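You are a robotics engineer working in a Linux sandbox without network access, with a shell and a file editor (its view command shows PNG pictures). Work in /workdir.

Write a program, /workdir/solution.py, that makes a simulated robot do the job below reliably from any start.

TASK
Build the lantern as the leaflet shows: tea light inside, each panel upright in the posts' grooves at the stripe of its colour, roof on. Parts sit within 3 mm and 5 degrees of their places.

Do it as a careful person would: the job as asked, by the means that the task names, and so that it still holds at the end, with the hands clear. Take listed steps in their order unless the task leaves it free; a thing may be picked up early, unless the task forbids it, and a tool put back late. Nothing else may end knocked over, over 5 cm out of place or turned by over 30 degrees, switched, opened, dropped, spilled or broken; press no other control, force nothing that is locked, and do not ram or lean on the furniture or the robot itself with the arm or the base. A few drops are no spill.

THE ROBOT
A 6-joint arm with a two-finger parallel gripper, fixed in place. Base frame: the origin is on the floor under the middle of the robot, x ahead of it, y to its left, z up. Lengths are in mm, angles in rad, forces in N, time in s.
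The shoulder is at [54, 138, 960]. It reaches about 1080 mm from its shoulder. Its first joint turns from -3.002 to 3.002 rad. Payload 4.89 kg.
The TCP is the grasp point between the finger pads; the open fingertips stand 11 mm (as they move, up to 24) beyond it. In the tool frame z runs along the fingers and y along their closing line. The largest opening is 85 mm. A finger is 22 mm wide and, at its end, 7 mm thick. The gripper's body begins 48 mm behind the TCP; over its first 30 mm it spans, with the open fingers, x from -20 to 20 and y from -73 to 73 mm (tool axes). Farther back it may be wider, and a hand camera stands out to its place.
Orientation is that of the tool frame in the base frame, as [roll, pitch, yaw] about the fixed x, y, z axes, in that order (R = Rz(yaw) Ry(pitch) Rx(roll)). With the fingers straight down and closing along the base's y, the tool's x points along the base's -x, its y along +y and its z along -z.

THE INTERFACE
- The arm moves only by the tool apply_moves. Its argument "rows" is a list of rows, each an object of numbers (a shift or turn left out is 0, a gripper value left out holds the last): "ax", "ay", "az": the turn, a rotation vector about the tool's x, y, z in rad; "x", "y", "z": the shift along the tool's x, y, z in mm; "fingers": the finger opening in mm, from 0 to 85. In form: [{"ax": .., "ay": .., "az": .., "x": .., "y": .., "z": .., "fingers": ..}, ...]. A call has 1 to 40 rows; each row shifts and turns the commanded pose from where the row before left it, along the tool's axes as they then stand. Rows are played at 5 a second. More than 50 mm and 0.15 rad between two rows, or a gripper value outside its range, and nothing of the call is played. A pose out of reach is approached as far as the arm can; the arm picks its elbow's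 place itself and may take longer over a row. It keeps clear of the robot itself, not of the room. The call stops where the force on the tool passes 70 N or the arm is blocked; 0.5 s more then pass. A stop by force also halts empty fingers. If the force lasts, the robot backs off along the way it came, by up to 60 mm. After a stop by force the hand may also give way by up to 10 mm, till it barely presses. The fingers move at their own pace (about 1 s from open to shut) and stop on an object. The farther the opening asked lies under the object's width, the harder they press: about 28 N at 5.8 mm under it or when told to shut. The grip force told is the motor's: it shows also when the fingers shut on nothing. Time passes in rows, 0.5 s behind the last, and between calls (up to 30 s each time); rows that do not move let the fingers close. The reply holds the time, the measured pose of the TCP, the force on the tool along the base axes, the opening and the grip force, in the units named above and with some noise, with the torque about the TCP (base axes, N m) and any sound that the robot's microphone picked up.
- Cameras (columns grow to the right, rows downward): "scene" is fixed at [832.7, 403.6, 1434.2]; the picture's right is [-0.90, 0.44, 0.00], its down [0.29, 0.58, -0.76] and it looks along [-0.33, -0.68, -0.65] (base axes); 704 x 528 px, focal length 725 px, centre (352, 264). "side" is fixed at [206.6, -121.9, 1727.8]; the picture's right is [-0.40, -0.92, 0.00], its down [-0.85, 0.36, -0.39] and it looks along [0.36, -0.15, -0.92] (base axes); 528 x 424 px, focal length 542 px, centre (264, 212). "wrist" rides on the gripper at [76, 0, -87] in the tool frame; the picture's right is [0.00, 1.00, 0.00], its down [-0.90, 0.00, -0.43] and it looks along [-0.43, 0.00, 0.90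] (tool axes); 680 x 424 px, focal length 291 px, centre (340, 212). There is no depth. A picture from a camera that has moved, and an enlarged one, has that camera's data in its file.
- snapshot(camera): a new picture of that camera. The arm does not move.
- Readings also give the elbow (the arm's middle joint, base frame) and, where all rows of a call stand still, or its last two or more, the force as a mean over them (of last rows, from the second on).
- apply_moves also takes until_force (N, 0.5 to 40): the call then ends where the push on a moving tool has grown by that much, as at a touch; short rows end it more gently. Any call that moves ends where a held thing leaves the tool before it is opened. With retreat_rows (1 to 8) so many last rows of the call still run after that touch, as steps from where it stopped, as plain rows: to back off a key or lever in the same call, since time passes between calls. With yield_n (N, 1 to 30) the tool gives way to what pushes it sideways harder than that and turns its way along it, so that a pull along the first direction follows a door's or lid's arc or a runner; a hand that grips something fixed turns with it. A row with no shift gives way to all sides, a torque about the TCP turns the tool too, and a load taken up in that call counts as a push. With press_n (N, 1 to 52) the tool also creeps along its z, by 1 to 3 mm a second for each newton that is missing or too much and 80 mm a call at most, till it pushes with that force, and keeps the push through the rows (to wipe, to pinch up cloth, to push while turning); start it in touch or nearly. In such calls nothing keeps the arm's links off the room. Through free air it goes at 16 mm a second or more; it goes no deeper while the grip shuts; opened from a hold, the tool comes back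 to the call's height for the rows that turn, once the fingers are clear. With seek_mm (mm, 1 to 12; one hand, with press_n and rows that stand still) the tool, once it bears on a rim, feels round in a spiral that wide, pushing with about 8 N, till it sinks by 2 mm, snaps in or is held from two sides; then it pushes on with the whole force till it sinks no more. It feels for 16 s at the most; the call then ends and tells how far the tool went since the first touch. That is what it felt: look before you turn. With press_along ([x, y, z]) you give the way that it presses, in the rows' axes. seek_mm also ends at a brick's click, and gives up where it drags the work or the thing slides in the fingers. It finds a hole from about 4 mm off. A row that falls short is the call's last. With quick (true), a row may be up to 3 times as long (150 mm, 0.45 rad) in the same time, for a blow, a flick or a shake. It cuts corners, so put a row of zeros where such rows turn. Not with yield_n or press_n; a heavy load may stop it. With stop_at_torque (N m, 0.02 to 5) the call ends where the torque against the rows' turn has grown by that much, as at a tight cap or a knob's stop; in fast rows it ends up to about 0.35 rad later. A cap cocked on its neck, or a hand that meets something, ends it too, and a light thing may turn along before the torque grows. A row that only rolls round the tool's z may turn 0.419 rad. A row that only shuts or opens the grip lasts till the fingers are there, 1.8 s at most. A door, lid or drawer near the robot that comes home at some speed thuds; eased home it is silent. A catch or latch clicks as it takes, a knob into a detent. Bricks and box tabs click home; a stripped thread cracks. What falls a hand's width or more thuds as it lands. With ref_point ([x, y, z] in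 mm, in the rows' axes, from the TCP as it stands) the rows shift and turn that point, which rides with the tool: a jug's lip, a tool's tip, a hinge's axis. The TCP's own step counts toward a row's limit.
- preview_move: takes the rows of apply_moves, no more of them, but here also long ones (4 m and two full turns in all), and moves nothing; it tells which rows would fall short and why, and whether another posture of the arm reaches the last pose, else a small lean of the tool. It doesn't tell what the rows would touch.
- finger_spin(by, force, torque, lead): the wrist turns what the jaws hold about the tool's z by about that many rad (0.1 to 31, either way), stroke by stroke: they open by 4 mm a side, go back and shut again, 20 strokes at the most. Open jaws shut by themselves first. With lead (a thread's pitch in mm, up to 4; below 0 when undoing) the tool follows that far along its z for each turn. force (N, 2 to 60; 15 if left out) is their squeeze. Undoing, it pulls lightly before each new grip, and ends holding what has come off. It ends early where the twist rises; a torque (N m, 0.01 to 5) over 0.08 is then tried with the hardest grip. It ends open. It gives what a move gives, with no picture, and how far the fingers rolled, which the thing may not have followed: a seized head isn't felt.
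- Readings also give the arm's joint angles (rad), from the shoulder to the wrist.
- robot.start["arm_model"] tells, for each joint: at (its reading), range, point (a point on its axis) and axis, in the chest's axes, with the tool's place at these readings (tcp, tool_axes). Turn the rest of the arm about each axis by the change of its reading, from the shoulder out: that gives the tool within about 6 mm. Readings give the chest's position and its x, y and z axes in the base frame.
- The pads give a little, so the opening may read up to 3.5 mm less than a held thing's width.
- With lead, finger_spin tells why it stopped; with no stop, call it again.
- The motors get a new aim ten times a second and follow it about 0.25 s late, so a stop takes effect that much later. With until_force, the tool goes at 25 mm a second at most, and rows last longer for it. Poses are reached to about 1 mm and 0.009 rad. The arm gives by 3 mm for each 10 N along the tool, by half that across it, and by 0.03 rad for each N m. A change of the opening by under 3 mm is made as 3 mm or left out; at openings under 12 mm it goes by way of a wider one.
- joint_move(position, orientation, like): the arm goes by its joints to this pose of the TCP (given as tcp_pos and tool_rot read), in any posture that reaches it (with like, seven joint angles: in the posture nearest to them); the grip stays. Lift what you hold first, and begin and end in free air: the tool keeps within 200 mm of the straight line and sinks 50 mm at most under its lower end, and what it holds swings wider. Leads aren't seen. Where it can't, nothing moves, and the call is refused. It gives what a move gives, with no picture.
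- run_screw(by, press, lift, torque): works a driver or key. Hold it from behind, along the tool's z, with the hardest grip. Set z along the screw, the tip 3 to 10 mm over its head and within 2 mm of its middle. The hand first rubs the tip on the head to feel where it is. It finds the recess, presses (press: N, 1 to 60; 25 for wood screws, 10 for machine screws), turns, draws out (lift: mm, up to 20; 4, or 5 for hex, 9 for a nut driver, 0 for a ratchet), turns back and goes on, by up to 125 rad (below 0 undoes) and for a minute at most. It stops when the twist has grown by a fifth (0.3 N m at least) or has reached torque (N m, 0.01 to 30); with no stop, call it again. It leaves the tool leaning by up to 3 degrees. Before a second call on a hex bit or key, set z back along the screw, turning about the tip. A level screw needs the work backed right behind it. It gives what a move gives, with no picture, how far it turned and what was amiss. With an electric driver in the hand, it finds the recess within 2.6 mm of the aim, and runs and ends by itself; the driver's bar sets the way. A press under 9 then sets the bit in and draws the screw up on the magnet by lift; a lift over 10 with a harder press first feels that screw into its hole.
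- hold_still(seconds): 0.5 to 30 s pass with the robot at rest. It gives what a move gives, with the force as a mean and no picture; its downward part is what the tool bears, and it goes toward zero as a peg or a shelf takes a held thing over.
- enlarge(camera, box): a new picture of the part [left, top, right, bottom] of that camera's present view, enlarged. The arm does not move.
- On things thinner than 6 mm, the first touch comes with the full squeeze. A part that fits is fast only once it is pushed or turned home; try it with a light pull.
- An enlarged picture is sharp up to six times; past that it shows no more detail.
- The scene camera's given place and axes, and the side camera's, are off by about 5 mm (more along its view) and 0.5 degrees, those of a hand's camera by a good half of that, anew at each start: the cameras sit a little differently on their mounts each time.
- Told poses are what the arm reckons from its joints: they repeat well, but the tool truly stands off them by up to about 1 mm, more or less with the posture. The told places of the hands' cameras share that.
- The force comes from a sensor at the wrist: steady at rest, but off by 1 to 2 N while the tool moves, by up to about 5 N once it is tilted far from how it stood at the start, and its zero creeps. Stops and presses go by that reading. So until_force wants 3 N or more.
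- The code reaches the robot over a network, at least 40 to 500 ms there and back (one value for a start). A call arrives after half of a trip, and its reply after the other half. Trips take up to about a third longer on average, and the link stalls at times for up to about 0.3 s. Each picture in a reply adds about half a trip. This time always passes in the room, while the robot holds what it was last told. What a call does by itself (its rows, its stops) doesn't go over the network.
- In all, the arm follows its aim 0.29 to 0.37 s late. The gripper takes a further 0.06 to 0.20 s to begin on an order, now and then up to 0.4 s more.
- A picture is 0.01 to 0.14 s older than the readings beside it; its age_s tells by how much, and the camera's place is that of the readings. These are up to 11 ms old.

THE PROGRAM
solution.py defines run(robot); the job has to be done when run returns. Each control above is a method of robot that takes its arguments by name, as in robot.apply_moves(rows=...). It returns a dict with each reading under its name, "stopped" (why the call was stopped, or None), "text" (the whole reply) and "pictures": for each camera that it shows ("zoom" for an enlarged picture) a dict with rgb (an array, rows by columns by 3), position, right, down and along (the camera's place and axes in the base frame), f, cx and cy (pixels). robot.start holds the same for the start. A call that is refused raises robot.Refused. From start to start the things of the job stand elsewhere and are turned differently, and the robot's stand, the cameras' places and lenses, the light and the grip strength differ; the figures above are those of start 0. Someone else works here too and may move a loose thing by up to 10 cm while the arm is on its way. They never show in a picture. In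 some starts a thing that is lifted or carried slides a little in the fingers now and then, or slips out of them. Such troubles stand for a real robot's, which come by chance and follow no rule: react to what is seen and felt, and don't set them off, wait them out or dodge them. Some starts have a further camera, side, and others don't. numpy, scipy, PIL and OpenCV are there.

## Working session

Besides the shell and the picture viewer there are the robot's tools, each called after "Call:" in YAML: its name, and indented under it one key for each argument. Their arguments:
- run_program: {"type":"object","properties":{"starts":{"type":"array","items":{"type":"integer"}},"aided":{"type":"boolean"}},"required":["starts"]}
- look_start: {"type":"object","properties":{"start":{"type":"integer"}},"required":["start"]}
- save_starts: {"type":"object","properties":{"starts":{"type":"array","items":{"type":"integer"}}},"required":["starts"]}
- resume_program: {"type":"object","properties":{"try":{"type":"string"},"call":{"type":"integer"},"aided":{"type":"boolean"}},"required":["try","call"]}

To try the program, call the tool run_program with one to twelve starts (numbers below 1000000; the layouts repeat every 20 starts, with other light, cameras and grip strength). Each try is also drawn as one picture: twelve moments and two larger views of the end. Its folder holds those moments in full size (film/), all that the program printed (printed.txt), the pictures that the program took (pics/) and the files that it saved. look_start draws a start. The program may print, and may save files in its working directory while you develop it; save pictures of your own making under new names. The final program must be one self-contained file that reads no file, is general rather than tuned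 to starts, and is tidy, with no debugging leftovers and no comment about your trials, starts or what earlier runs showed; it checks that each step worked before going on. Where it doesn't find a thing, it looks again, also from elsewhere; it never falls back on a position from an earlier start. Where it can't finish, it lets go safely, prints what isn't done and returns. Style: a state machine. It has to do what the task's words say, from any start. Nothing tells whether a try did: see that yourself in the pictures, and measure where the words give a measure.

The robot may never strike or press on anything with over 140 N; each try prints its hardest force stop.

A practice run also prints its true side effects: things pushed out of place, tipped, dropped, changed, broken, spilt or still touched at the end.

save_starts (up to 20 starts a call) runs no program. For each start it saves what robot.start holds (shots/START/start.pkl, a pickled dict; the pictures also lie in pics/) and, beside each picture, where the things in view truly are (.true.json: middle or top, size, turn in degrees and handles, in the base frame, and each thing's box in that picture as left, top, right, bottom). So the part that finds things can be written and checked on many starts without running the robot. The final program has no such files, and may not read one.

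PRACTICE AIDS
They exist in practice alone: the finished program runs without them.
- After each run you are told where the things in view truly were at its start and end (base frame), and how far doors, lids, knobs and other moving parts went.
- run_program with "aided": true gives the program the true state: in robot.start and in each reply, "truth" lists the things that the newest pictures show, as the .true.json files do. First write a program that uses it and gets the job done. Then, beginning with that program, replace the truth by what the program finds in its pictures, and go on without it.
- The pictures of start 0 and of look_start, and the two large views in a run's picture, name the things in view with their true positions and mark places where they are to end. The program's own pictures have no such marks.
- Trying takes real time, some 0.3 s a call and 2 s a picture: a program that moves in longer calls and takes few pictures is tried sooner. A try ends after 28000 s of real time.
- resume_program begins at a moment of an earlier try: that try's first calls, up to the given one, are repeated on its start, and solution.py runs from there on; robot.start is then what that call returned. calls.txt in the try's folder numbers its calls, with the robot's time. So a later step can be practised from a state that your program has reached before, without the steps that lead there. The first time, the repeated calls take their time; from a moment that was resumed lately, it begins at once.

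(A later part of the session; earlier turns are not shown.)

```bash
cd /workdir && cat src/a_geometry.py src/b_vision.py
```

```text
"""Builds the lantern: tea light, four grooved posts, four panels, roof.

Parts are found by colour patterns and measured by fitting their edges in
pictures of the hand camera. Poses are 4 x 4 matrices, in mm and rad.
"""
from functools import cached_property
from itertools import product
from typing import NamedTuple

import cv2
import numpy as np
from scipy.ndimage import median_filter, minimum_filter
from scipy.optimize import least_squares, linear_sum_assignment
from scipy.spatial.transform import Rotation

QUARTER = np.pi / 2
UP = np.array([0.0, 0.0, 1.0])


# ---------------------------------------------------------------- poses

def frame(position=(0, 0, 0), turn=(0, 0, 0)):
    """The pose (or poses) with this position and rotation vector."""
    position, turn = np.broadcast_arrays(np.array(position, float), np.array(turn, float))
    pose = np.zeros(position.shape[:-1] + (4, 4))
    pose[..., :3, :3] = Rotation.from_rotvec(turn.copy()).as_matrix()
    pose[..., :3, 3] = position
    pose[..., 3, 3] = 1
    return pose


def from_axes(position, axes):
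    pose = frame(position)
    pose[:3, :3] = Rotation.from_matrix(np.transpose(axes)).as_matrix()
    return pose


def upright(x=0, y=0, z=0, yaw=0):
    return frame((x, y, z), (0, 0, yaw))


def inverse(pose):
    return np.linalg.inv(pose)


def place(pose, points):
    return np.asarray(points, float) @ pose[:3, :3].T + pose[:3, 3]


def origin(pose):
    return pose[:3, 3].copy()


def turn_of(pose):
    return Rotation.from_matrix(pose[:3, :3]).as_rotvec()


def yaw_of(pose):
    return np.arctan2(pose[1, 0], pose[0, 0])


def lean_of(pose):
    return np.arccos(np.clip(pose[2, 2], -1, 1))


def lifted(pose, height):
    return frame((0, 0, height)) @ pose


def length(vector):
    return float(np.linalg.norm(vector))


def gap(one, other):
    """The distance and the angle between two poses."""
    return length(origin(one) - origin(other)), length(turn_of(inverse(one) @ other))


def grid(*axes):
    return np.array(list(product(*map(np.atleast_1d, axes))), float)


def circle(radius, z, count=12):
    angles = np.linspace(0, 2 * np.pi, count, endpoint=False)
    return np.c_[radius * np.cos(angles), radius * np.sin(angles), np.full(count, z)]


def fourfold(points):
    return np.concatenate([place(upright(yaw=k * QUARTER), points) for k in range(4)])


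# ---------------------------------------------------------------- pictures

class Shot:
    """A picture with its camera; mount corrects the camera's told pose."""

    def __init__(self, picture, mount=np.eye(4), wood=None):
        self.told = from_axes(picture["position"], [picture[k] for k in ("right", "down", "along")])
        self.eye = self.told @ mount
        self.focal = picture["f"]
        self.centre = np.array([picture["cx"], picture["cy"]]) - 0.5
        self.rgb = cv2.GaussianBlur(picture["rgb"].astype(np.float32), (0, 0), 0.8)
        self.size = np.array(self.rgb.shape[1::-1])
        self.wood = wood
        self.covers = []

    def project(self, points, eye=None):
        local = place(inverse(self.eye if eye is None else eye), points)
        return local[..., :2] / np.maximum(local[..., 2:], 1) * self.focal + self.centre

    def scale(self, points):
        """Pixels for each mm at these points."""
        return self.focal / np.maximum(place(inverse(self.eye), points)[..., 2], 1)

    def sees(self, points, solids=()):
        """Which points are in the picture and behind no box, given as (pose, half sizes)."""
        pixels = self.project(points)
        seen = np.all((pixels > 4) & (pixels < self.size - 5), axis=1)
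        for pose, half in [*solids, *self.covers]:
            start = place(inverse(pose), points)
            ray = place(inverse(pose), origin(self.eye)) - start + 1e-9
            low, high = (-np.array(half) - start) / ray, (np.array(half) - start) / ray
            enter, leave = np.minimum(low, high).max(1), np.maximum(low, high).min(1)
            seen &= (leave < np.maximum(enter, 0)) | (enter > 1)
        return seen

    def normals(self, points, tangents):
        along = self.project(points + 0.1 * tangents) - self.project(points)
        along /= np.linalg.norm(along, axis=-1, keepdims=True) + 1e-12
        return along[..., ::-1] * [1, -1]

    def edges_near(self, pixels, normals, reach):
        """For each pixel, the offset along its normal to the likeliest edge, or nan."""
        span = np.ceil(reach.max()) + 2
        steps = np.arange(-span, span + 0.1, 0.5)
        line = pixels[:, None] + normals[:, None] * steps[:, None]
        along = (normals[:, ::-1] * [1, -1])[:, None]
        profile = np.mean([sample(self.rgb, line + k * along) for k in (-3, -1.5, 0, 1.5, 3)], axis=0)
        slope = np.linalg.norm(profile[:, 4:] - profile[:, :-4], axis=2)
        left, middle, right, steps = slope[:, :-2], slope[:, 1:-1], slope[:, 2:], steps[3:-3]
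        nearness = steps / reach[:, None]
        merit = middle / (middle + 12) * np.exp(-1.2 * nearness ** 2)
        merit *= (middle >= left) & (middle > right) & (middle > 4) & (abs(nearness) <= 1)
        best = np.arange(len(pixels)), merit.argmax(1)
        bend = np.minimum(left[best] - 2 * middle[best] + right[best], -1e-6)
        offset = steps[best[1]] + 0.25 * (left[best] - right[best]) / bend
        return np.where(merit[best] > 0, offset, np.nan)

    def tone(self, points):
        """The mean of the logarithms of red, green and blue at these points."""
        return np.log(sample(self.rgb, self.project(points)[None])[0] + 12).mean(0)

    def edge_maps(self, reach):
        """For each of eight normals, how surely such an edge lies within reach pixels."""
        gx, gy = (cv2.Sobel(20 * np.sqrt(self.rgb + 6), -1, *order, scale=0.125) for order in ((1, 0), (0, 1)))
        xx, xy, yy = (gx * gx).sum(2), (gx * gy).sum(2), (gy * gy).sum(2)
        power = xx + yy + 1e-6
        kernel = cv2.getStructuringElement(cv2.MORPH_ELLIPSE, (2 * round(reach) + 1,) * 2)
        maps = []
        for angle in np.arange(8) * np.pi / 4:
            match = ramp(((xx - yy) * np.cos(angle) + 2 * xy * np.sin(angle)) / power, 0.6, 0.85)
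            near = cv2.dilate((match * power / (power + 16)).astype(np.float32), kernel)
            maps.append(cv2.GaussianBlur(near, (0, 0), 0.5 + 0.5 * reach))
        return maps

    @cached_property
    def chroma(self):
        red, green, blue = np.moveaxis(np.log(self.rgb + 6), 2, 0)
        return np.dstack([green - red, blue - green])

    def wood_chroma(self):
        """The commonest light, warm tint: the table, as this camera renders it."""
        tints = self.chroma[self.rgb.mean(2) > 90]
        tint = np.array([-0.17, -0.3])
        for radius in (0.14, 0.08, 0.04):
            near = tints[np.linalg.norm(tints - tint, axis=1) < radius]
            tint = np.median(near, axis=0) if len(near) > 500 else tint
        return tint

    @cached_property
    def colours(self):
        """For each colour's name, how much each pixel has that colour (0 to 1)."""
        wood = self.wood_chroma() if self.wood is None else self.wood
        a, b = np.moveaxis(self.chroma - wood.astype(np.float32), 2, 0)
        light = self.rgb.mean(2)
        return {
            "yellow": ramp(b, -0.25, -0.45) * ramp(abs(a + 0.05), 0.26, 0.18) * ramp(light, 14, 22),
            "green": ramp(a - 0.3 * b, 0.25, 0.4) * ramp(a, 0.15, 0.25) * ramp(a - b, 0.2, 0.35),
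            "blue": ramp(b, 0.36, 0.48) * ramp(a, 0.0, 0.12) * ramp(light, 14, 22),
            "pink": ramp(b - a, 0.3, 0.45) * ramp(a, -0.12, -0.25) * ramp(light, 14, 22),
            "white": ramp(np.hypot(a - 0.12, b - 0.24), 0.17, 0.1) * ramp(light, 55, 85),
            "brown": ramp(a, -0.07, -0.14) * ramp(b - a, 0.42, 0.3) * ramp(b - a, -0.25, -0.12),
            "cream": ramp(a - 0.4 * b, 0.015, 0.045) * ramp(abs(b), 0.2, 0.12) * ramp(light, 55, 85),
            "flame": ramp(b, -0.08, -0.25) * ramp(abs(a + 0.07), 0.25, 0.15) * ramp(light, 40, 60),
        }

    def share(self, colour, points, solids=()):
        """The share of the visible points that have this colour; nan if few are visible."""
        seen = self.sees(points, solids)
        if seen.mean() < 0.25:
            return np.nan
        return float(sample(self.colours[colour], self.project(points[seen])[None]).mean())


def ramp(values, zero, one):
    return np.clip((values - zero) / (one - zero), 0, 1)


def sample(image, pixels):
    return cv2.remap(image, pixels.astype(np.float32), None, cv2.INTER_LINEAR)


# ---------------------------------------------------------------- searching by colour

def search(shot, pattern, level, middle, radius, yaws, cell=3.0, count=3):
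    """The best (score, pose) of a pattern that stands at this level, near middle.

    A pattern is a list of patches (colours, inside, outside): one of the colours
    shows at the points inside and not at the points outside.
    """
    pad = int(max(np.linalg.norm(np.vstack(patch[1:])[:, :2], axis=1).max() for patch in pattern) / cell) + 2
    half = int(radius / cell)
    side = 2 * half + 1
    steps = np.arange(-half - pad, half + pad + 1) * cell
    floor = np.dstack(np.meshgrid(middle[0] + steps, middle[1] + steps, level, indexing="ij"))
    layers = {}

    def mean_over(colour, points):
        total = np.zeros((side, side), np.float32)
        for (i, j), z in zip(np.rint(points[:, :2] / cell).astype(int) + pad, points[:, 2].round()):
            if (colour, z) not in layers:
                layers[colour, z] = sample(shot.colours[colour], shot.project(floor + z * UP))
            total += layers[colour, z][i:i + side, j:j + side]
        return total / max(len(points), 1)

    scores = np.zeros((len(yaws), side, side), np.float32)
    for score, yaw in zip(scores, yaws):
        turned = upright(yaw=yaw)
        for colours, inside, outside in pattern:
            contrast = [mean_over(c, place(turned, inside)) - mean_over(c, place(turned, outside)) for c in colours]
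            score += np.max(contrast, axis=0).clip(0) / len(pattern)
    found = []
    for _ in range(count):
        k, i, j = np.unravel_index(scores.argmax(), scores.shape)
        found.append((float(scores[k, i, j]), upright(*floor[i + pad, j + pad], yaws[k])))
        near = int(24 / cell)
        scores[:, max(i - near, 0):i + near + 1, max(j - near, 0):j + near + 1] = 0
    return found


# ---------------------------------------------------------------- measuring by edges

def lines(corners, spacing, closed=False):
    """Edge samples (point, tangent) along a chain of corners."""
    corners = np.array(corners, float)
    edges = []
    for start, end in zip(corners, np.roll(corners, -1, axis=0) if closed else corners[1:]):
        count = max(2, round(length(end - start) / spacing))
        edges += [(start + (end - start) * (k + 1) / (count + 1), (end - start) / length(end - start))
                  for k in range(count)]
    return np.array(edges)


def ring(radius, z, count):
    points = circle(radius, z, count)
    return np.stack([points, np.cross(UP, points) / radius], axis=1)


def moved(pose, edges):
    return np.stack([place(pose, edges[:, 0]), edges[:, 1] @ pose[:3, :3].T], axis=1)


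def all_round(edges):
    return np.concatenate([moved(upright(yaw=k * QUARTER), edges) for k in range(4)])


def carried(pose, solids):
    return [(pose @ box, half) for box, half in solids]


def adjust(views, model, spread, reaches, start=0):
    """Finds the unknowns that lay a model's edges on the pictures' edges.

    views holds (shot, visible); model(unknowns) gives the edges and each shot's
    camera pose; spread is how large each unknown is likely to be. Returns the
    unknowns and the share of the visible edges that the pictures bear out.
    """
    spread = np.array(spread, float)
    free = np.flatnonzero(spread)
    unknowns = np.zeros(len(spread)) + start
    views = [(k, shot, seen) for k, (shot, seen) in enumerate(views) if seen.any()]
    if sum(seen.sum() for _, _, seen in views) < 12:
        return unknowns, 0.0

    def pixels(values):
        edges, eyes = model(values)
        return [shot.project(edges[seen, 0], eyes[k]) for k, shot, seen in views]

    for reach in reaches:
        edges, now = model(unknowns)[0], pixels(unknowns)
        normals = [shot.normals(edges[seen, 0], edges[seen, 1]) for _, shot, seen in views]
        scales = [shot.scale(edges[seen, 0]) for _, shot, seen in views]
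        offsets = np.concatenate([view[1].edges_near(at, normal, np.maximum(reach * scale, 1.5))
                                  for view, at, normal, scale in zip(views, now, normals, scales)])
        now, normals, scales = map(np.concatenate, (now, normals, scales))
        found = ~np.isnan(offsets)
        nudges = np.diag(spread)[free] * 1e-3
        slopes = [((np.concatenate(pixels(unknowns + nudge)) - now) * normals).sum(1) * 1e3 for nudge in nudges]
        slopes = np.reshape(slopes, (len(free), len(found))).T[found]
        noise, width = (1 + 0.25 * scales)[found], np.maximum(0.3 * reach * scales, 0.5)[found]
        step, misfit = np.zeros(len(free)), offsets[found]
        for _ in range(5):
            weighted = slopes.T / (1 + (misfit / width) ** 2) / noise ** 2
            step = np.linalg.solve(weighted @ slopes + np.eye(len(free)),
                                   weighted @ offsets[found] - unknowns[free] / spread[free])
            misfit = offsets[found] - slopes @ step
        unknowns[free] += step * spread[free]
    return unknowns, float(np.sum(abs(misfit) < 0.6 + 0.12 * scales[found]) / len(found))


def fit(shots, shape, guess, spread, reaches, solids=(), pivot=None, start=None):
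    """The (quality, pose) that fits best, by shifts and turns of the guess in the pivot's axes."""
    pivot, start = (guess if given is None else given for given in (pivot, start))
    local = inverse(pivot) @ guess
    solids = [*solids, *carried(start, shape.solids)]
    views = [(shot, shot.sees(place(start, shape.edges[:, 0]), solids)) for shot in shots]

    def pose(unknowns):
        return pivot @ frame(unknowns[:3], unknowns[3:]) @ local

    def model(unknowns):
        return moved(pose(unknowns), shape.edges), [shot.eye for shot in shots]

    offset = inverse(pivot) @ start @ inverse(local)
    unknowns, quality = adjust(views, model, spread, reaches, np.r_[origin(offset), turn_of(offset)])
    return quality, pose(unknowns)


def sweep(shot, shape, guess, offsets, step, solids=(), pivot=None, count=1):
    """The poses, of those at these offsets (about step mm apart), whose edges match best."""
    pivot = guess if pivot is None else pivot
    edges = shape.edges[shot.sees(place(guess, shape.edges[:, 0]), [*solids, *carried(guess, shape.solids)])]
    if len(edges) < 12:
        return [guess]
    edges = edges[::len(edges) // 150 + 1]
    nx, ny = shot.normals(*moved(guess, edges).transpose(1, 0, 2)).T
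    kinds = np.rint(np.arctan2(ny, nx) * 8 / np.pi).astype(int) % 8
    maps = shot.edge_maps(0.5 * step * np.median(shot.scale(place(guess, edges[:, 0]))))
    poses = pivot @ frame(offsets[:, :3], offsets[:, 3:]) @ inverse(pivot) @ guess
    scores = []
    for batch in np.array_split(poses, len(poses) // 2000 + 1):
        points = edges[:, 0] @ batch[:, :3, :3].transpose(0, 2, 1) + batch[:, None, :3, 3]
        pixels = shot.project(points)
        scores.append(sum(sample(maps[kind], pixels[:, kinds == kind]).sum(1) for kind in set(kinds)))
    best = []
    for pose in poses[np.argsort(-np.concatenate(scores))[:300]]:
        if all(abs(place(pose - other, edges[:, 0])).max() > 2.5 * step for other in best) and len(best) < count:
            best.append(pose)
    return best


def trace_strip(shot, colour, corners, poses, costs):
    """The best of these poses for a plate that shows edge-on, as a strip down the picture.

    corners are the plate's corners at the strip's top end, at its bend and at its bottom end.
    The strip has the colour, stands out from both sides and changes abruptly only at the corners.
    Rows in deep shade count neither way.
    """
    known = place(poses[costs.argmin()], corners)
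    (columns, rows), scales = shot.project(known).T, shot.scale(known)
    steps = np.arange(shot.size[1])
    middle = np.c_[np.interp(steps, rows, columns), steps]
    scale = np.interp(steps, rows, scales)

    def beside(image, offset):
        return sample(image, (middle + np.c_[offset * scale, 0 * scale])[None])[0]

    tone = np.log(shot.rgb + 30)
    centre = np.mean([beside(tone, offset) for offset in (-0.5, 0, 0.5)], axis=0)
    ridge = np.min([np.linalg.norm(beside(tone, side) - centre, axis=1) for side in (-2.6, 2.6)], axis=0)
    inside = 0.65 * beside(shot.colours[colour], 0) + 0.35 * ramp(ridge, 0.08, 0.2)
    lit = minimum_filter(ramp(np.exp(centre.max(1)) - 30, 18, 40), 5)
    covered = np.cumsum(lit * (inside - 0.4) / scale)
    slope = np.gradient(centre, axis=0)
    jump = np.linalg.norm(slope - median_filter(slope, (17, 1)), axis=1)
    jump = lit * jump / (jump + 0.025)
    broken = np.cumsum(ramp(jump, 0.45, 0.8))
    top, bend, bottom = shot.project(corners @ poses[:, :3, :3].transpose(0, 2, 1) + poses[:, None, :3, 3])[..., 1].T
    scores = np.interp(bottom, steps, covered) - np.interp(top, steps, covered) - costs
    scores += sum(3 * np.interp(row, steps[2:-2], jump[2:-2], 0, 0) for row in (top, bend, bottom))
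    scores -= sum(np.interp(last - 3, steps, broken) - np.interp(first + 3, steps, broken)
                  for first, last in ((top, bend), (bend, bottom)))
    return poses[scores.argmax()]


def measure(shot, shape, guess, slack, solids=(), rise=0, lean=0):
    """The (quality, pose) of an upright thing within slack mm of the guess."""
    steps = np.linspace(-slack, slack, 17)
    size = np.linalg.norm(shape.edges[:, 0, :2], axis=1).max()
    turning = len(shape.yaws) > 1
    offsets = grid(steps, steps, 0, 0, 0, steps / size if turning else 0)
    spread = (3, 3, rise, lean, lean, 0.05 * turning)
    quality, pose = best_of(fit([shot], shape, start, spread, (1 + slack / 8, 1.5, 1, 0.7, 0.5), solids)
                            for start in sweep(shot, shape, guess, offsets, slack / 8, solids, count=2))
    return quality * all(shot.share(colour, place(pose, points)) > 0.25 for colour, points in shape.marks), pose


def fit_with_mount(shots, shape, guess):
    """The (quality, pose, mount) that fit an upright thing in all pictures; mount corrects their camera."""
    spread = np.array([10, 10, 10, 0, 0, 0.03, 4, 4, 4, 0.008, 0.008, 0.008])
    apparent = [place(measure(shot, shape, guess, 24, rise=8)[1], shape.edges[:, 0]) for shot in shots]

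    def model(x):
        return moved(guess @ frame(x[:3], x[3:6]), shape.edges), [shot.eye @ frame(x[6:9], x[9:]) for shot in shots]

    def misfit(scaled):
        edges, eyes = model(scaled * spread)
        errors = [shot.project(edges[::20, 0], eye) - shot.project(points[::20])
                  for shot, eye, points in zip(shots, eyes, apparent)]
        return np.r_[np.ravel(errors) / 3, scaled]

    start = least_squares(misfit, np.zeros(12), loss="soft_l1").x * spread
    views = [(shot, shot.sees(points)) for shot, points in zip(shots, apparent)]
    x, quality = adjust(views, model, spread, (3, 2, 1.5, 1, 0.7, 0.5, 0.5), start)
    return quality, guess @ frame(x[:3], x[3:6]), frame(x[6:9], x[9:])


def best_of(rated):
    return max(rated, key=lambda item: item[0])
```

```bash
cd /workdir && cat src/c_parts.py src/d_arm.py
```

```text
# ---------------------------------------------------------------- the things' shapes

class Shape(NamedTuple):
    """A thing's model, with its origin in the middle of its underside."""
    edges: np.ndarray
    solids: list
    pattern: list = []
    yaws: np.ndarray = np.zeros(1)
    marks: list = []            # (colour, points) that tell it from things with like edges


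def block(half_x, half_y, bottom, top, x=0, y=0, yaw=0):
    return upright(x, y, (bottom + top) / 2, yaw), (half_x, half_y, (top - bottom) / 2)


def oblong(x0, x1, y0, y1, z, spacing):
    return lines([(x0, y0, z), (x1, y0, z), (x1, y1, z), (x0, y1, z)], spacing, closed=True)


def uprights(places, bottom, top, spacing):
    return np.concatenate([lines([(x, y, bottom), (x, y, top)], spacing) for x, y in places])


def disc(radius, bottom, top):
    return [block(0.96 * radius, 0.26 * radius, bottom, top, yaw=yaw) for yaw in np.arange(6) * np.pi / 6]


def posed(pose, shape):
    """The shape of a thing that lies at this pose."""
    return shape._replace(
        edges=moved(pose, shape.edges), solids=carried(pose, shape.solids),
        pattern=[(colours, place(pose, inside), place(pose, outside)) for colours, inside, outside in shape.pattern],
        marks=[(colour, place(pose, points)) for colour, points in shape.marks])


def combined(shape, members):
    """A shape together with further shapes, given as (pose, shape)."""
    others = [posed(*member) for member in members]
    return shape._replace(
        edges=np.concatenate([shape.edges, *(other.edges[::3] for other in others)]),
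        solids=sum((other.solids for other in others), shape.solids),
        pattern=sum((other.pattern for other in others), shape.pattern))


COLOURS = ("yellow", "blue", "pink", "green")
SIDES = [upright(yaw=k * QUARTER) for k in range(4)]
DECK, RECESS_FLOOR, SOCKET_FLOOR, SOCKET = 24.0, 18.0, 8.0, 44.87
POST_HEIGHT, PANEL_HEIGHT, PANEL_HALF = 126.0, 109.0, 40.5
EAVES = SOCKET_FLOOR + POST_HEIGHT

STRIPE = grid(57, (-20, 0, 20), DECK)
BASE = Shape(
    edges=np.concatenate([ring(19.6, DECK, 32), all_round(np.concatenate([
        oblong(49.95, 64.1, -29.85, 29.85, DECK + 0.2, 3.1),
        oblong(SOCKET - 9.23, SOCKET + 9.23, SOCKET - 9.23, SOCKET + 9.23, DECK, 3.5),
        lines([(63.8, 30, DECK), (63.8, 63.8, DECK), (30, 63.8, DECK)], 3.1)]))]),
    solids=[block(63, 63, 0, DECK - 0.2)],
    pattern=[(("white",), circle(31, DECK), fourfold(grid(80, (-45, 0, 45), DECK)))]
    + [(COLOURS, place(side, STRIPE), place(side, [(38, -12, DECK), (38, 12, DECK), (57, -48, DECK), (57, 48, DECK)]))
       for side in SIDES],
    yaws=np.radians(np.arange(0, 90, 9)))

TEA_LIGHT = Shape(
    edges=np.concatenate([ring(18.75, 16.5, 64), ring(19.05, 0.6, 64)]),
    solids=disc(18.5, 0, 15.5),
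    pattern=[(("cream",), circle(13, 17), circle(29, 9)), (("flame",), grid(0, 0, (23, 26)), circle(14, 17))],
    marks=[("flame", grid((-1, 1), (-1, 1), (22, 25, 28)))])
BAND = grid((-8, -4, 0, 4, 8), 18, (5, 11))
TEA_LIGHT_SIDE = TEA_LIGHT._replace(pattern=[(("cream",), BAND, grid((-29, 29), 0, (0, 8, 16)))], marks=[("cream", BAND)])

ROOF = Shape(
    edges=np.concatenate([ring(11.9, 48.3, 24), all_round(lines([(59.8, -59.8, 11), (59.8, 59.8, 11), (16, 16, 27)], 4))]),
    solids=[block(59, 59, 0, 10.5), block(35, 35, 0, 19), *disc(11.5, 30, 47.5)],
    pattern=[(("white",), fourfold(grid(50, (-50, -25, 0, 25), 14)), fourfold(grid(73, (-45, -15, 15, 45), 11))),
             (("brown",), circle(5, 48, 4), circle(36, 19))],
    yaws=BASE.yaws)
ROOF_UNDERSIDE = Shape(
    edges=np.concatenate([oblong(-half, half, -half, half, z, 4) for half, z in [(59.8, 0), (59.8, 11), (56, 0)]]),
    solids=[block(59.4, 59.4, 0.3, 10.7)],
    pattern=[(("white",), fourfold(grid(48, (-48, -24, 0, 24), 6)), fourfold(grid(71, (-45, -15, 15, 45), 6)))])

# PLAIN_POST is what a post shows whichever way it is turned; its grooves are on its +x and +y faces.
PLAIN_POST = Shape(
    edges=np.concatenate([uprights(grid((-9, 9), (-9, 9)), 3, POST_HEIGHT - 3, 5)] + [
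        all_round(lines([(half, groove, z), (half, half, z), (groove, half, z)], 1.2))
        for half, groove, z in [(7.8, 3.1, POST_HEIGHT), (9, 1.9, POST_HEIGHT - 3), (9, 1.9, 3)]]),
    solids=[block(8.9, 8.9, 0, POST_HEIGHT - 3.2), block(7.7, 7.7, 0, POST_HEIGHT - 0.1)],
    pattern=[(("brown",), grid((-4, 4), (-4, 4), (100, 120)), grid((-28, 28), 0, POST_HEIGHT))])
GROOVE = np.concatenate([
    lines([(x, y, POST_HEIGHT) for x, y in [(7.8, -3.05), (4.05, -3.05), (4.05, 3.05), (7.8, 3.05)]], 1.2),
    uprights([(9, -1.85), (9, 1.85)], 3, POST_HEIGHT - 3, 10)])
POST = PLAIN_POST._replace(edges=np.concatenate([PLAIN_POST.edges, GROOVE, moved(SIDES[1], GROOVE)]))

PANEL = Shape(
    edges=np.concatenate([
        uprights(grid((-PANEL_HALF, PANEL_HALF), (-1.35, 1.35)), 0, PANEL_HEIGHT, 6),
        *(lines([(-PANEL_HALF, y, PANEL_HEIGHT), (PANEL_HALF, y, PANEL_HEIGHT)], 4) for y in (-1.35, 1.35)),
        *(lines([(x, -1, z), (x, 1, z)], 0.3) for x, z in grid((-PANEL_HALF, PANEL_HALF), (0, PANEL_HEIGHT)))]),
    solids=[block(PANEL_HALF - 0.1, 1.25, 0.1, PANEL_HEIGHT - 0.1)],
    pattern=[(COLOURS, grid((-32, 0, 32), 0, (97, 105)), grid((-56, 56), 0, 103))])

HOLDER = Shape(oblong(-83, 83, -97, 97, 26, 5), [block(82.5, 96.5, 0, 25.5)], [], np.radians(np.arange(0, 360, 6)))
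POST_SLOTS = [upright(-61, y, 8) for y in (-75, -25, 25, 75)]
PANEL_SLOTS = [frame((29, y, 8), (0.033, 0, 0)) for y in (-60, -20, 20, 60)]


# ---------------------------------------------------------------- the arm

LOW_MARGINS = np.array([0.1, 0.1, 0, 0.35, 0.1, 0.1, 0.25])     # kept from the joints' limits
HIGH_MARGINS = np.array([0.1, 0.1, 0, 0.02, 0.1, 0.1, 0.25])


class Trouble(Exception):
    """A step did not work out."""


def downward(x=0, y=0, z=0, yaw=0, tilt=0):
    """The tool pointing down with its camera towards yaw, tilted away from the camera's side."""
    return upright(x, y, z, yaw) @ frame(turn=(np.pi, 0, 0)) @ frame(turn=(0, -tilt, 0))


def wrapped(angle):
    return (angle + np.pi) % (2 * np.pi) - np.pi


class Arm:
    """Moves the tool through poses and takes pictures with the hand camera."""

    def __init__(self, robot):
        start = robot.start
        self.robot, self.reading = robot, start
        self.joints = {key: np.array(value, float) for key, value in start["arm_model"].items()}
        self.chest = from_axes(start["chest position"], start["chest axes"])
        self.rest = self.chest @ from_axes(self.joints["tcp"], self.joints["tool_axes"])
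        self.root = place(self.chest, self.joints["point"][0])
        self.aim = from_axes(start["tcp_pos"], self.rest[:3, :3].T)
        self.camera = Shot(start["pictures"]["wrist"])
        self.lens = inverse(self.aim) @ self.camera.told
        self.mount = np.eye(4)      # how the camera truly sits, from its told pose
        self.offset = np.eye(4)     # where the last picture puts the tool, from its told pose
        self.wood = None

    @property
    def pose(self):
        turn = Rotation.from_euler("xyz", self.reading["tool_rot"]).as_rotvec()
        return frame(self.reading["tcp_pos"], turn) @ self.offset

    @property
    def width(self):
        return self.reading["grip_width"]

    @property
    def push(self):
        """How hard the tool is pushed upwards."""
        return self.reading["force"][2]

    def homeward(self, point):
        """The yaw that points from here to the robot."""
        return np.arctan2(self.root[1] - point[1], self.root[0] - point[0])

    def roll(self, pose):
        """About how far the wrist is rolled from its middle at this pose."""
        return wrapped(self.homeward(origin(pose)) - yaw_of(pose) - 0.25)

    def posture(self, pose):
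        """The joint angles for this pose, or None if the arm cannot take it at ease."""
        at, (low, high) = self.joints["at"], self.joints["range"].T
        angles = at.copy()
        angles[0] += wrapped(self.homeward(origin(pose)) - self.homeward(origin(self.rest)))
        angles[-1] = self.roll(pose)
        for _ in range(25):
            link, pivots, axes = self.chest, [], []
            for point, axis, turn in zip(self.joints["point"], self.joints["axis"], angles - at):
                pivots.append(place(link, point))
                axes.append(link[:3, :3] @ axis)
                link = link @ frame(point, axis * turn) @ frame(-point)
            tool = link @ inverse(self.chest) @ self.rest
            error = np.r_[origin(pose) - origin(tool), 300 * turn_of(pose @ inverse(tool))]
            if length(error) < 0.5:
                angles[-1] = wrapped(angles[-1])
                at_ease = (angles >= low + LOW_MARGINS) & (angles <= high - HIGH_MARGINS)
                return angles if at_ease.all() else None
            slopes = np.c_[np.cross(axes, origin(tool) - np.array(pivots)), 300 * np.array(axes)]
            step = slopes @ np.linalg.solve(slopes.T @ slopes + 100 * np.eye(6), error)
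            angles += step / max(1, abs(step).max() / 0.4)
        return None

    def reaches(self, *poses):
        return all(self.posture(pose) is not None for pose in poses)

    def within_reach(self, pose, below):
        """The pose, leant to or from the robot as far as needed, about the point this far below it."""
        pivot = upright(*origin(lifted(pose, -below)), self.homeward(origin(pose)))
        for lean in sorted(np.arange(-10, 16) * 0.04, key=abs):
            leant = pivot @ frame(turn=(0, lean, 0)) @ inverse(pivot) @ pose
            if self.reaches(leant):
                return leant
        raise Trouble("a place is out of reach")

    def rows_to(self, goal, pace):
        """Rows along a straight line, turning the way round that the wrist allows."""
        start = self.aim
        swing = wrapped(self.homeward(origin(goal)) - self.homeward(origin(start))) + self.roll(start) - self.roll(goal)
        tilt = turn_of(inverse(upright(yaw=swing) @ start) @ goal)
        way = origin(goal) - origin(start)
        count = int(max(length(way) / pace, (abs(swing) + length(tilt)) / min(0.14, pace / 100))) + 1
        rows = []
        for share in np.arange(1, count + 1) / count:
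            pose = upright(yaw=swing * share) @ start @ frame(turn=tilt * share)
            pose[:3, 3] = origin(start) + way * share
            step = inverse(self.aim) @ pose
            shift, turn = origin(step).round(1), turn_of(step).round(3)
            self.aim = self.aim @ frame(shift, turn)
            rows.append(dict(zip(("x", "y", "z", "ax", "ay", "az"), np.r_[shift, turn].tolist())))
        return rows

    def play(self, rows, **options):
        """Plays rows and keeps the commanded pose in step; tells whether all were played."""
        for first in range(0, len(rows), 40):
            self.reading = self.robot.apply_moves(rows=rows[first:first + 40], **options)
            if self.reading["stopped"]:
                self.aim = self.pose
                return False
        distance, angle = gap(self.aim, self.pose)
        trust = 0.1 if distance < 1.5 and angle < 0.012 else 1.0 if distance > 6 or angle > 0.05 else 0.3
        drift = inverse(self.aim) @ self.pose
        self.aim = self.aim @ frame(trust * origin(drift), trust * turn_of(drift))
        return True

    def move(self, *goals, pace=45, opening=None):
        """Goes through free air, with a short rest at each goal."""
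        rows = [row for goal in goals for row in self.rows_to(goal, pace) + [{"x": 0.0}]]
        if opening is not None:
            rows[0]["fingers"] = opening
        if not self.play(rows) or gap(self.pose, goals[-1])[0] > 6:
            raise Trouble(f"the arm did not get there ({self.reading['stopped']})")

    def feel(self, *goals, force, pace=5):
        """Goes slowly through the goals; tells whether it met nothing on the way."""
        return self.play([row for goal in goals for row in self.rows_to(goal, pace)], until_force=force)

    def trim(self, point):
        """Makes the next move take out the error that this point of the tool now has."""
        self.aim = frame(place(self.pose, point) - place(self.aim, point)) @ self.aim

    def travel(self, goal, height, opening=None):
        """Goes to the goal by way of this height."""
        distance, angle = gap(self.aim, goal)
        if distance < 4 and angle < 0.04 and (opening is None or abs(opening - self.width) < 3):
            return
        corners = [self.within_reach(lifted(pose, height - pose[2, 3]), 0)
                   for pose in (self.aim, goal) if pose[2, 3] < height - 1]
        self.move(*corners, goal, opening=opening)

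    def grip(self, opening):
        self.play([{"fingers": opening}, {"x": 0.0}])

    def look(self, points=None, margin=0):
        """A picture of the hand camera, enlarged to these points and margin mm round them."""
        if points is None:
            picture = self.robot.snapshot(camera="wrist")["pictures"]["wrist"]
        else:
            self.camera.eye = self.pose @ self.lens @ self.mount
            pixels, size = self.camera.project(points), self.camera.size
            pads = margin * self.camera.scale(points)[:, None]
            low, high = (pixels - pads).min(0).clip(0, size), (pixels + pads).max(0).clip(0, size)
            span = size * np.clip(((high - low) / size).max(), 1 / 6, 1)
            corner = ((low + high - span) / 2).clip(0, size - span)
            box = np.r_[corner, corner + span].round().astype(int).tolist()
            picture = self.robot.enlarge(camera="wrist", box=box)["pictures"]["zoom"]
        shot = Shot(picture, self.mount, self.wood)
        shot.tool = shot.told @ inverse(self.lens)
        shot.covers = carried(shot.tool, self.hand())
        change = inverse(self.pose) @ shot.tool
        self.offset, self.aim = self.offset @ change, self.aim @ change
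        return shot

    def align(self, seen, gripped):
        """Corrects the camera's mount by a held part, which lies centred and square between the pads.

        Returns the part's pose in the tool frame as the corrected camera sees it.
        """
        error = seen @ inverse(gripped)
        correction = frame(origin(error) * (0, -0.6, 0), turn_of(error) * (-0.6, 0, -0.6))
        self.mount = inverse(self.lens) @ correction @ self.lens @ self.mount
        return correction @ seen

    def hand(self):
        """The gripper as boxes in the tool frame."""
        half = self.width / 2
        return [block(14, 42, -130, -50)] + [solid for side in (-1, 1) for solid in (
            block(12.5, 8, -20, 25, y=side * (half + 8)), block(20, 26, -90, -18, y=side * (half + 27)))]


def clearance(tool, opening, solids):
    """How far the hand stays from these boxes."""
    half = opening / 2
    balls = np.array([(0, 0, -105, 40), (82, 0, -97, 24), (-45, 0, -100, 22), (0, 0, -165, 48),
                      *[(x, side * y, z, radius) for side in (-1, 1) for x, y, z, radius in [
                          (-5, half + 4, 18, 6), (5, half + 4, 18, 6), (0, half + 4, 0, 12),
                          (0, half + 22, -28, 11), (0, half / 2 + 40, -50, 12), (0, half / 4 + 52, -70, 13)]]])
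    centres = place(tool, balls[:, :3])
    return min((np.min(np.linalg.norm((abs(place(inverse(pose), centres)) - size).clip(0), axis=1) - balls[:, 3])
                for pose, size in solids), default=np.inf)
```

```bash
cd /workdir && cat src/e_parts.py
```

```text
# ---------------------------------------------------------------- the parts

FINE = (1.2, 0.8, 0.5, 0.4)     # mm within which a close fit looks for edges, round by round


class Part:
    """A loose part. Grips are tool poses in its frame, seats its poses in the base's frame."""
    slot = None                 # its pose in the holder, if it comes in one
    stored = False              # whether it stands there
    pose = None                 # its pose in the room, as last seen
    home = None                 # its pose in the room when it was first taken
    seat = None                 # its pose in the lantern, once it is there
    colour = None
    knocked = False             # whether it has met something since it was taken
    astray = False              # whether it has left the fingers anywhere but in its seat
    perch = None                # the level at which it may come to rest on the lantern
    falls = []                  # the (angle, shape) with which it may lie on the table after a fall
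    radius = rim = 0            # its half width and the height of its edge
    alike = [np.eye(4)]         # the turns that leave it the same
    stand_off = 0               # how far it is held aside if it would hide the lantern
    squeeze = 0                 # the opening asked of the fingers that hold it
    let_go = 0                  # how far over its seat the fingers open
    entry_point = (0, 0, 0)     # the point that enters its seat first

    def measure(self, arm, guess, solids, rise=0):
        """The (quality, pose) of the part where it stands near the guess."""
        shot = arm.look(place(guess, self.shape.edges[:, 0]), 15)
        return measure(shot, self.shape, guess, 10, solids, 5 if self.astray else rise, 0.05 * self.astray)

    def measure_held(self, shot, guess, pivot, slips, play):
        """The (quality, pose) of the part in the fingers, after one of these slips about the pivot."""
        return best_of(fit([shot], self.shape, guess, play, (2, 1.5, *FINE), pivot=pivot, start=start)
                       for start in sweep(shot, self.shape, guess, slips, 1.5, pivot=pivot, count=3))

    def way_in(self, seat):
        """The poses that lead from just over the seat's mouth into it."""
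        return [lifted(seat, self.depth + 4)]

    def tipped(self, angle):
        """The part's pose once it has rolled up to this angle, over an edge that ends on the x axis."""
        if angle < QUARTER:
            return frame((0, self.rim, 0), (angle, 0, 0)) @ upright(y=self.radius)
        return frame(turn=(angle, 0, 0)) @ upright(y=self.radius, z=-self.rim)

    def fallen(self):
        """For each way to lie after a fall, the shape that then shows and the part's pose in it."""
        for angle, shape in self.falls:
            middle = place(self.tipped(angle), shape.pattern[0][1].mean(0))
            pose = upright(y=-middle[1]) @ self.tipped(angle)
            yield posed(pose, shape)._replace(yaws=np.radians(np.arange(0, 360, 30))), pose


class TeaLight(Part):
    name, shape, width, opening, depth, view = "tea light", TEA_LIGHT, 38, 58, DECK - RECESS_FLOOR, 55
    alike = [upright(yaw=yaw) for yaw in np.arange(12) * np.pi / 6]
    grips = [downward(z=28, tilt=tilt) for tilt in (0, -0.25)]
    slips = grid((-1.5, 0, 1.5), (-1, 0, 1), np.arange(-6, 16, 1.5), 0, np.linspace(-0.3, 0.3, 7), 0)
    play = (1, 1, 20, 0.004, 0.02, 0)
    squeeze, let_go, perch = 33.2, 3, DECK - 3
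    falls = [(2.34, TEA_LIGHT_SIDE), (QUARTER, TEA_LIGHT_SIDE)]
    radius, rim, edge_opening = 18.8, 16.5, 52
    edge_grips = [frame((0, 0, 8), (-1.75, 0, 0)) @ downward(z=14, yaw=-QUARTER)]

    def seats(self, lantern):
        return [lifted(turn, RECESS_FLOOR) for turn in self.alike]


class Post(Part):
    name, shape, width, opening, depth, view = "post", POST, 18, 32, DECK - SOCKET_FLOOR, 58
    grips = [downward(z=POST_HEIGHT - 15, yaw=k * QUARTER, tilt=tilt) for k in range(4) for tilt in (0, 0.15, 0.3)]
    slips = grid((-1.5, 0, 1.5), (-0.8, 0, 0.8), np.arange(-12, 37, 1.5), 0, np.linspace(-0.24, 0.24, 41), 0)
    play = (1, 1, 20, 0.004, 0.1, 0.01)

    def seats(self, lantern):
        return lantern.free([side @ upright(-SOCKET, -SOCKET, SOCKET_FLOOR) for side in SIDES])

    def measure(self, arm, guess, solids, rise=0):
        """Measures the post's head and which way its grooves face."""
        shot = arm.look(place(guess, grid((-9, 9), (-9, 9), (100, POST_HEIGHT))), 8)
        leans = np.linspace(-0.03, 0.03, 9)
        spread = (0.3, 0.3, rise, 0.01, 0.01, 0.02)
        start = sweep(shot, PLAIN_POST, guess, grid(0, 0, np.arange(-1, 4 * rise + 0.1) if rise else 0, leans, leans, 0), 1)[0]
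        pose = fit([shot], PLAIN_POST, guess, spread, (1.5, *FINE), start=start)[1]
        grooves = [self.groove_contrast(shot, pose @ side) for side in SIDES]
        side = SIDES[np.argmax(np.add(grooves, np.roll(grooves, -1)))]
        return fit([shot], POST, guess @ side, spread, FINE, start=pose @ side)

    @staticmethod
    def groove_contrast(shot, pose):
        """How much the middle of the +x face, or else of its top edge, differs from both flanks."""
        if place(inverse(pose), origin(shot.eye))[0] > 30:
            xs, zs, flank = 9, np.arange(104, 122, 2), 3.8
        else:
            xs, zs, flank = (5, 5.7, 6.4, 7), POST_HEIGHT, 4.8
        left, middle, right = (shot.tone(place(pose, grid(xs, (y - 0.6, y, y + 0.6), zs))) for y in (-flank, 0, flank))
        return min(length(middle - other) for other in (left, right, (left + right) / 2))


class Panel(Part):
    shape, width, opening, depth, view = PANEL, 3, 20, EAVES - DECK, 70
    alike = SIDES[::2]
    grips = [downward(z=PANEL_HEIGHT - 13)]
    slips = grid(np.arange(-4, 4.1, 0.5), 0, np.arange(-12, 36, 0.5), 0, np.linspace(-0.3, 0.3, 121), 0)
    play = (0.3, 1, 0.3, 0.004, 0.003, 0.01)
    entry_point = (PANEL_HALF, 0, 0)

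    @property
    def name(self):
        return f"{self.colour} panel" if self.colour else "panel"

    def seats(self, lantern):
        return [lantern.sides[self.colour] @ upright(SOCKET, 0, DECK, yaw) for yaw in (QUARTER, -QUARTER)]

    def measure(self, arm, guess, solids, rise=0):
        shot = arm.look(place(guess, grid((-PANEL_HALF, PANEL_HALF), 0, (100, PANEL_HEIGHT))), 8)
        if rise:
            offsets, spread = grid(0, 0, np.arange(-2, 12), 0, 0, 0), (0.3, 0.3, rise, 0.002, 0.003, 0.003)
        else:
            offsets = grid(np.arange(-3, 3.1), 0, 0, np.linspace(-0.08, 0.08, 25), 0, (-0.015, 0, 0.015))
            spread = (1.5, 0.5, 0, 0.04, 0.003, 0.02)
        return fit([shot], PANEL, guess, spread, FINE, solids, start=sweep(shot, PANEL, guess, offsets, 1, solids)[0])

    def measure_held(self, shot, guess, pivot, slips, play):
        guess = fit([shot], PANEL, guess, np.multiply(play, (0, 1, 0, 1, 0, 0.5)), (1.5, 1, 0.7), pivot=pivot)[1]
        shifts, turns = slips[:, :3], slips[:, 3:]
        corners = np.array([(PANEL_HALF, 0, 0), (PANEL_HALF, 0, PANEL_HEIGHT), (-PANEL_HALF, 0, PANEL_HEIGHT)])
        swings = (shifts[:, 0] / 2.5) ** 2 + np.minimum(40 * abs(turns[:, 1]), 2)
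        costs = swings * (1 if self.knocked else 3) + 0.01 * abs(shifts[:, 2])
        traced = trace_strip(shot, self.colour, corners, pivot @ frame(shifts, turns) @ inverse(pivot) @ guess, costs)
        return fit([shot], PANEL, traced, play, FINE, pivot=pivot)

    def way_in(self, seat):
        """One corner goes first and leans its post aside, which makes room for the other."""
        steps = [(-2, 4, 0.1), (-2, -4, 0.1), (1.7, -4, 0.1), (1.7, -7, 0), (0, -12, 0)]
        return [seat @ frame((PANEL_HALF + shift, 0, self.depth + height), (0, tilt, 0)) @ frame((-PANEL_HALF, 0, 0))
                for shift, height, tilt in steps]

    def sway(self, seat):
        """Going down from side to side lets an edge that rides on a groove's lip drop into the groove."""
        return [seat @ frame((0, aside, self.depth - down)) for aside, down in [(2, 20), (-2, 36), (0, 44)]]


class Roof(Part):
    name, shape, width, opening, depth, view = "roof", ROOF, 24, 46, 8, 85
    alike, stand_off, perch = SIDES, 42, EAVES - 4
    grips = [downward(z=55, yaw=yaw, tilt=tilt) for yaw in (0, QUARTER / 2) for tilt in (0, 0.2, 0.4)]
    slips = grid(0, 0, np.arange(-4, 23, 2), 0, np.linspace(-0.2, 0.2, 11), np.linspace(-0.3, 0.3, 31))
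    play = (2, 1, 20, 0.01, 0.1, 0.2)
    falls = [(2.48, ROOF_UNDERSIDE), (0.2, ROOF), (0.4, ROOF)]
    radius, rim, edge_opening = 59.8, 11, 26
    edge_grips = [frame((x, 58, 5.5), (-1.92, 0, 0)) @ downward(z=3, yaw=yaw) for x in (0, -30, 30) for yaw in (0, np.pi)]

    def seats(self, lantern):
        return [side @ upright(z=EAVES - self.depth) for side in SIDES]


class Lantern:
    """The base with the parts that are fitted so far."""
    name = "lantern"

    def __init__(self, parts):
        self.parts, self.pose, self.sides = parts, None, {}

    @property
    def shape(self):
        white, *stripes = BASE.pattern
        stripes = [((colour,), *stripe[1:]) for colour, stripe in zip(self.sides, stripes)]
        base = BASE._replace(pattern=[white, *stripes], yaws=HOLDER.yaws)
        return combined(base, [(part.seat, part.shape) for part in self.parts if part.seat is not None])

    def free(self, seats):
        taken = [part.seat for part in self.parts if part.seat is not None]
        return [seat for seat in seats if all(gap(seat, other)[0] > 5 for other in taken)]


class Holder:
    """The holder with the parts that still stand in it."""
    name = "holder"

    def __init__(self, parts):
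        self.parts, self.pose = parts, None

    @property
    def shape(self):
        return combined(HOLDER, [(part.slot, part.shape) for part in self.parts if part.stored])


def matched_colours(shot, patches, solids=()):
    """One colour for each patch of points, all different, and the weakest match's share."""
    shares = np.nan_to_num([[shot.share(colour, patch, solids) for colour in COLOURS] for patch in patches])
    rows, columns = linear_sum_assignment(-shares)
    return [COLOURS[column] for column in columns], shares[rows, columns].min()
```

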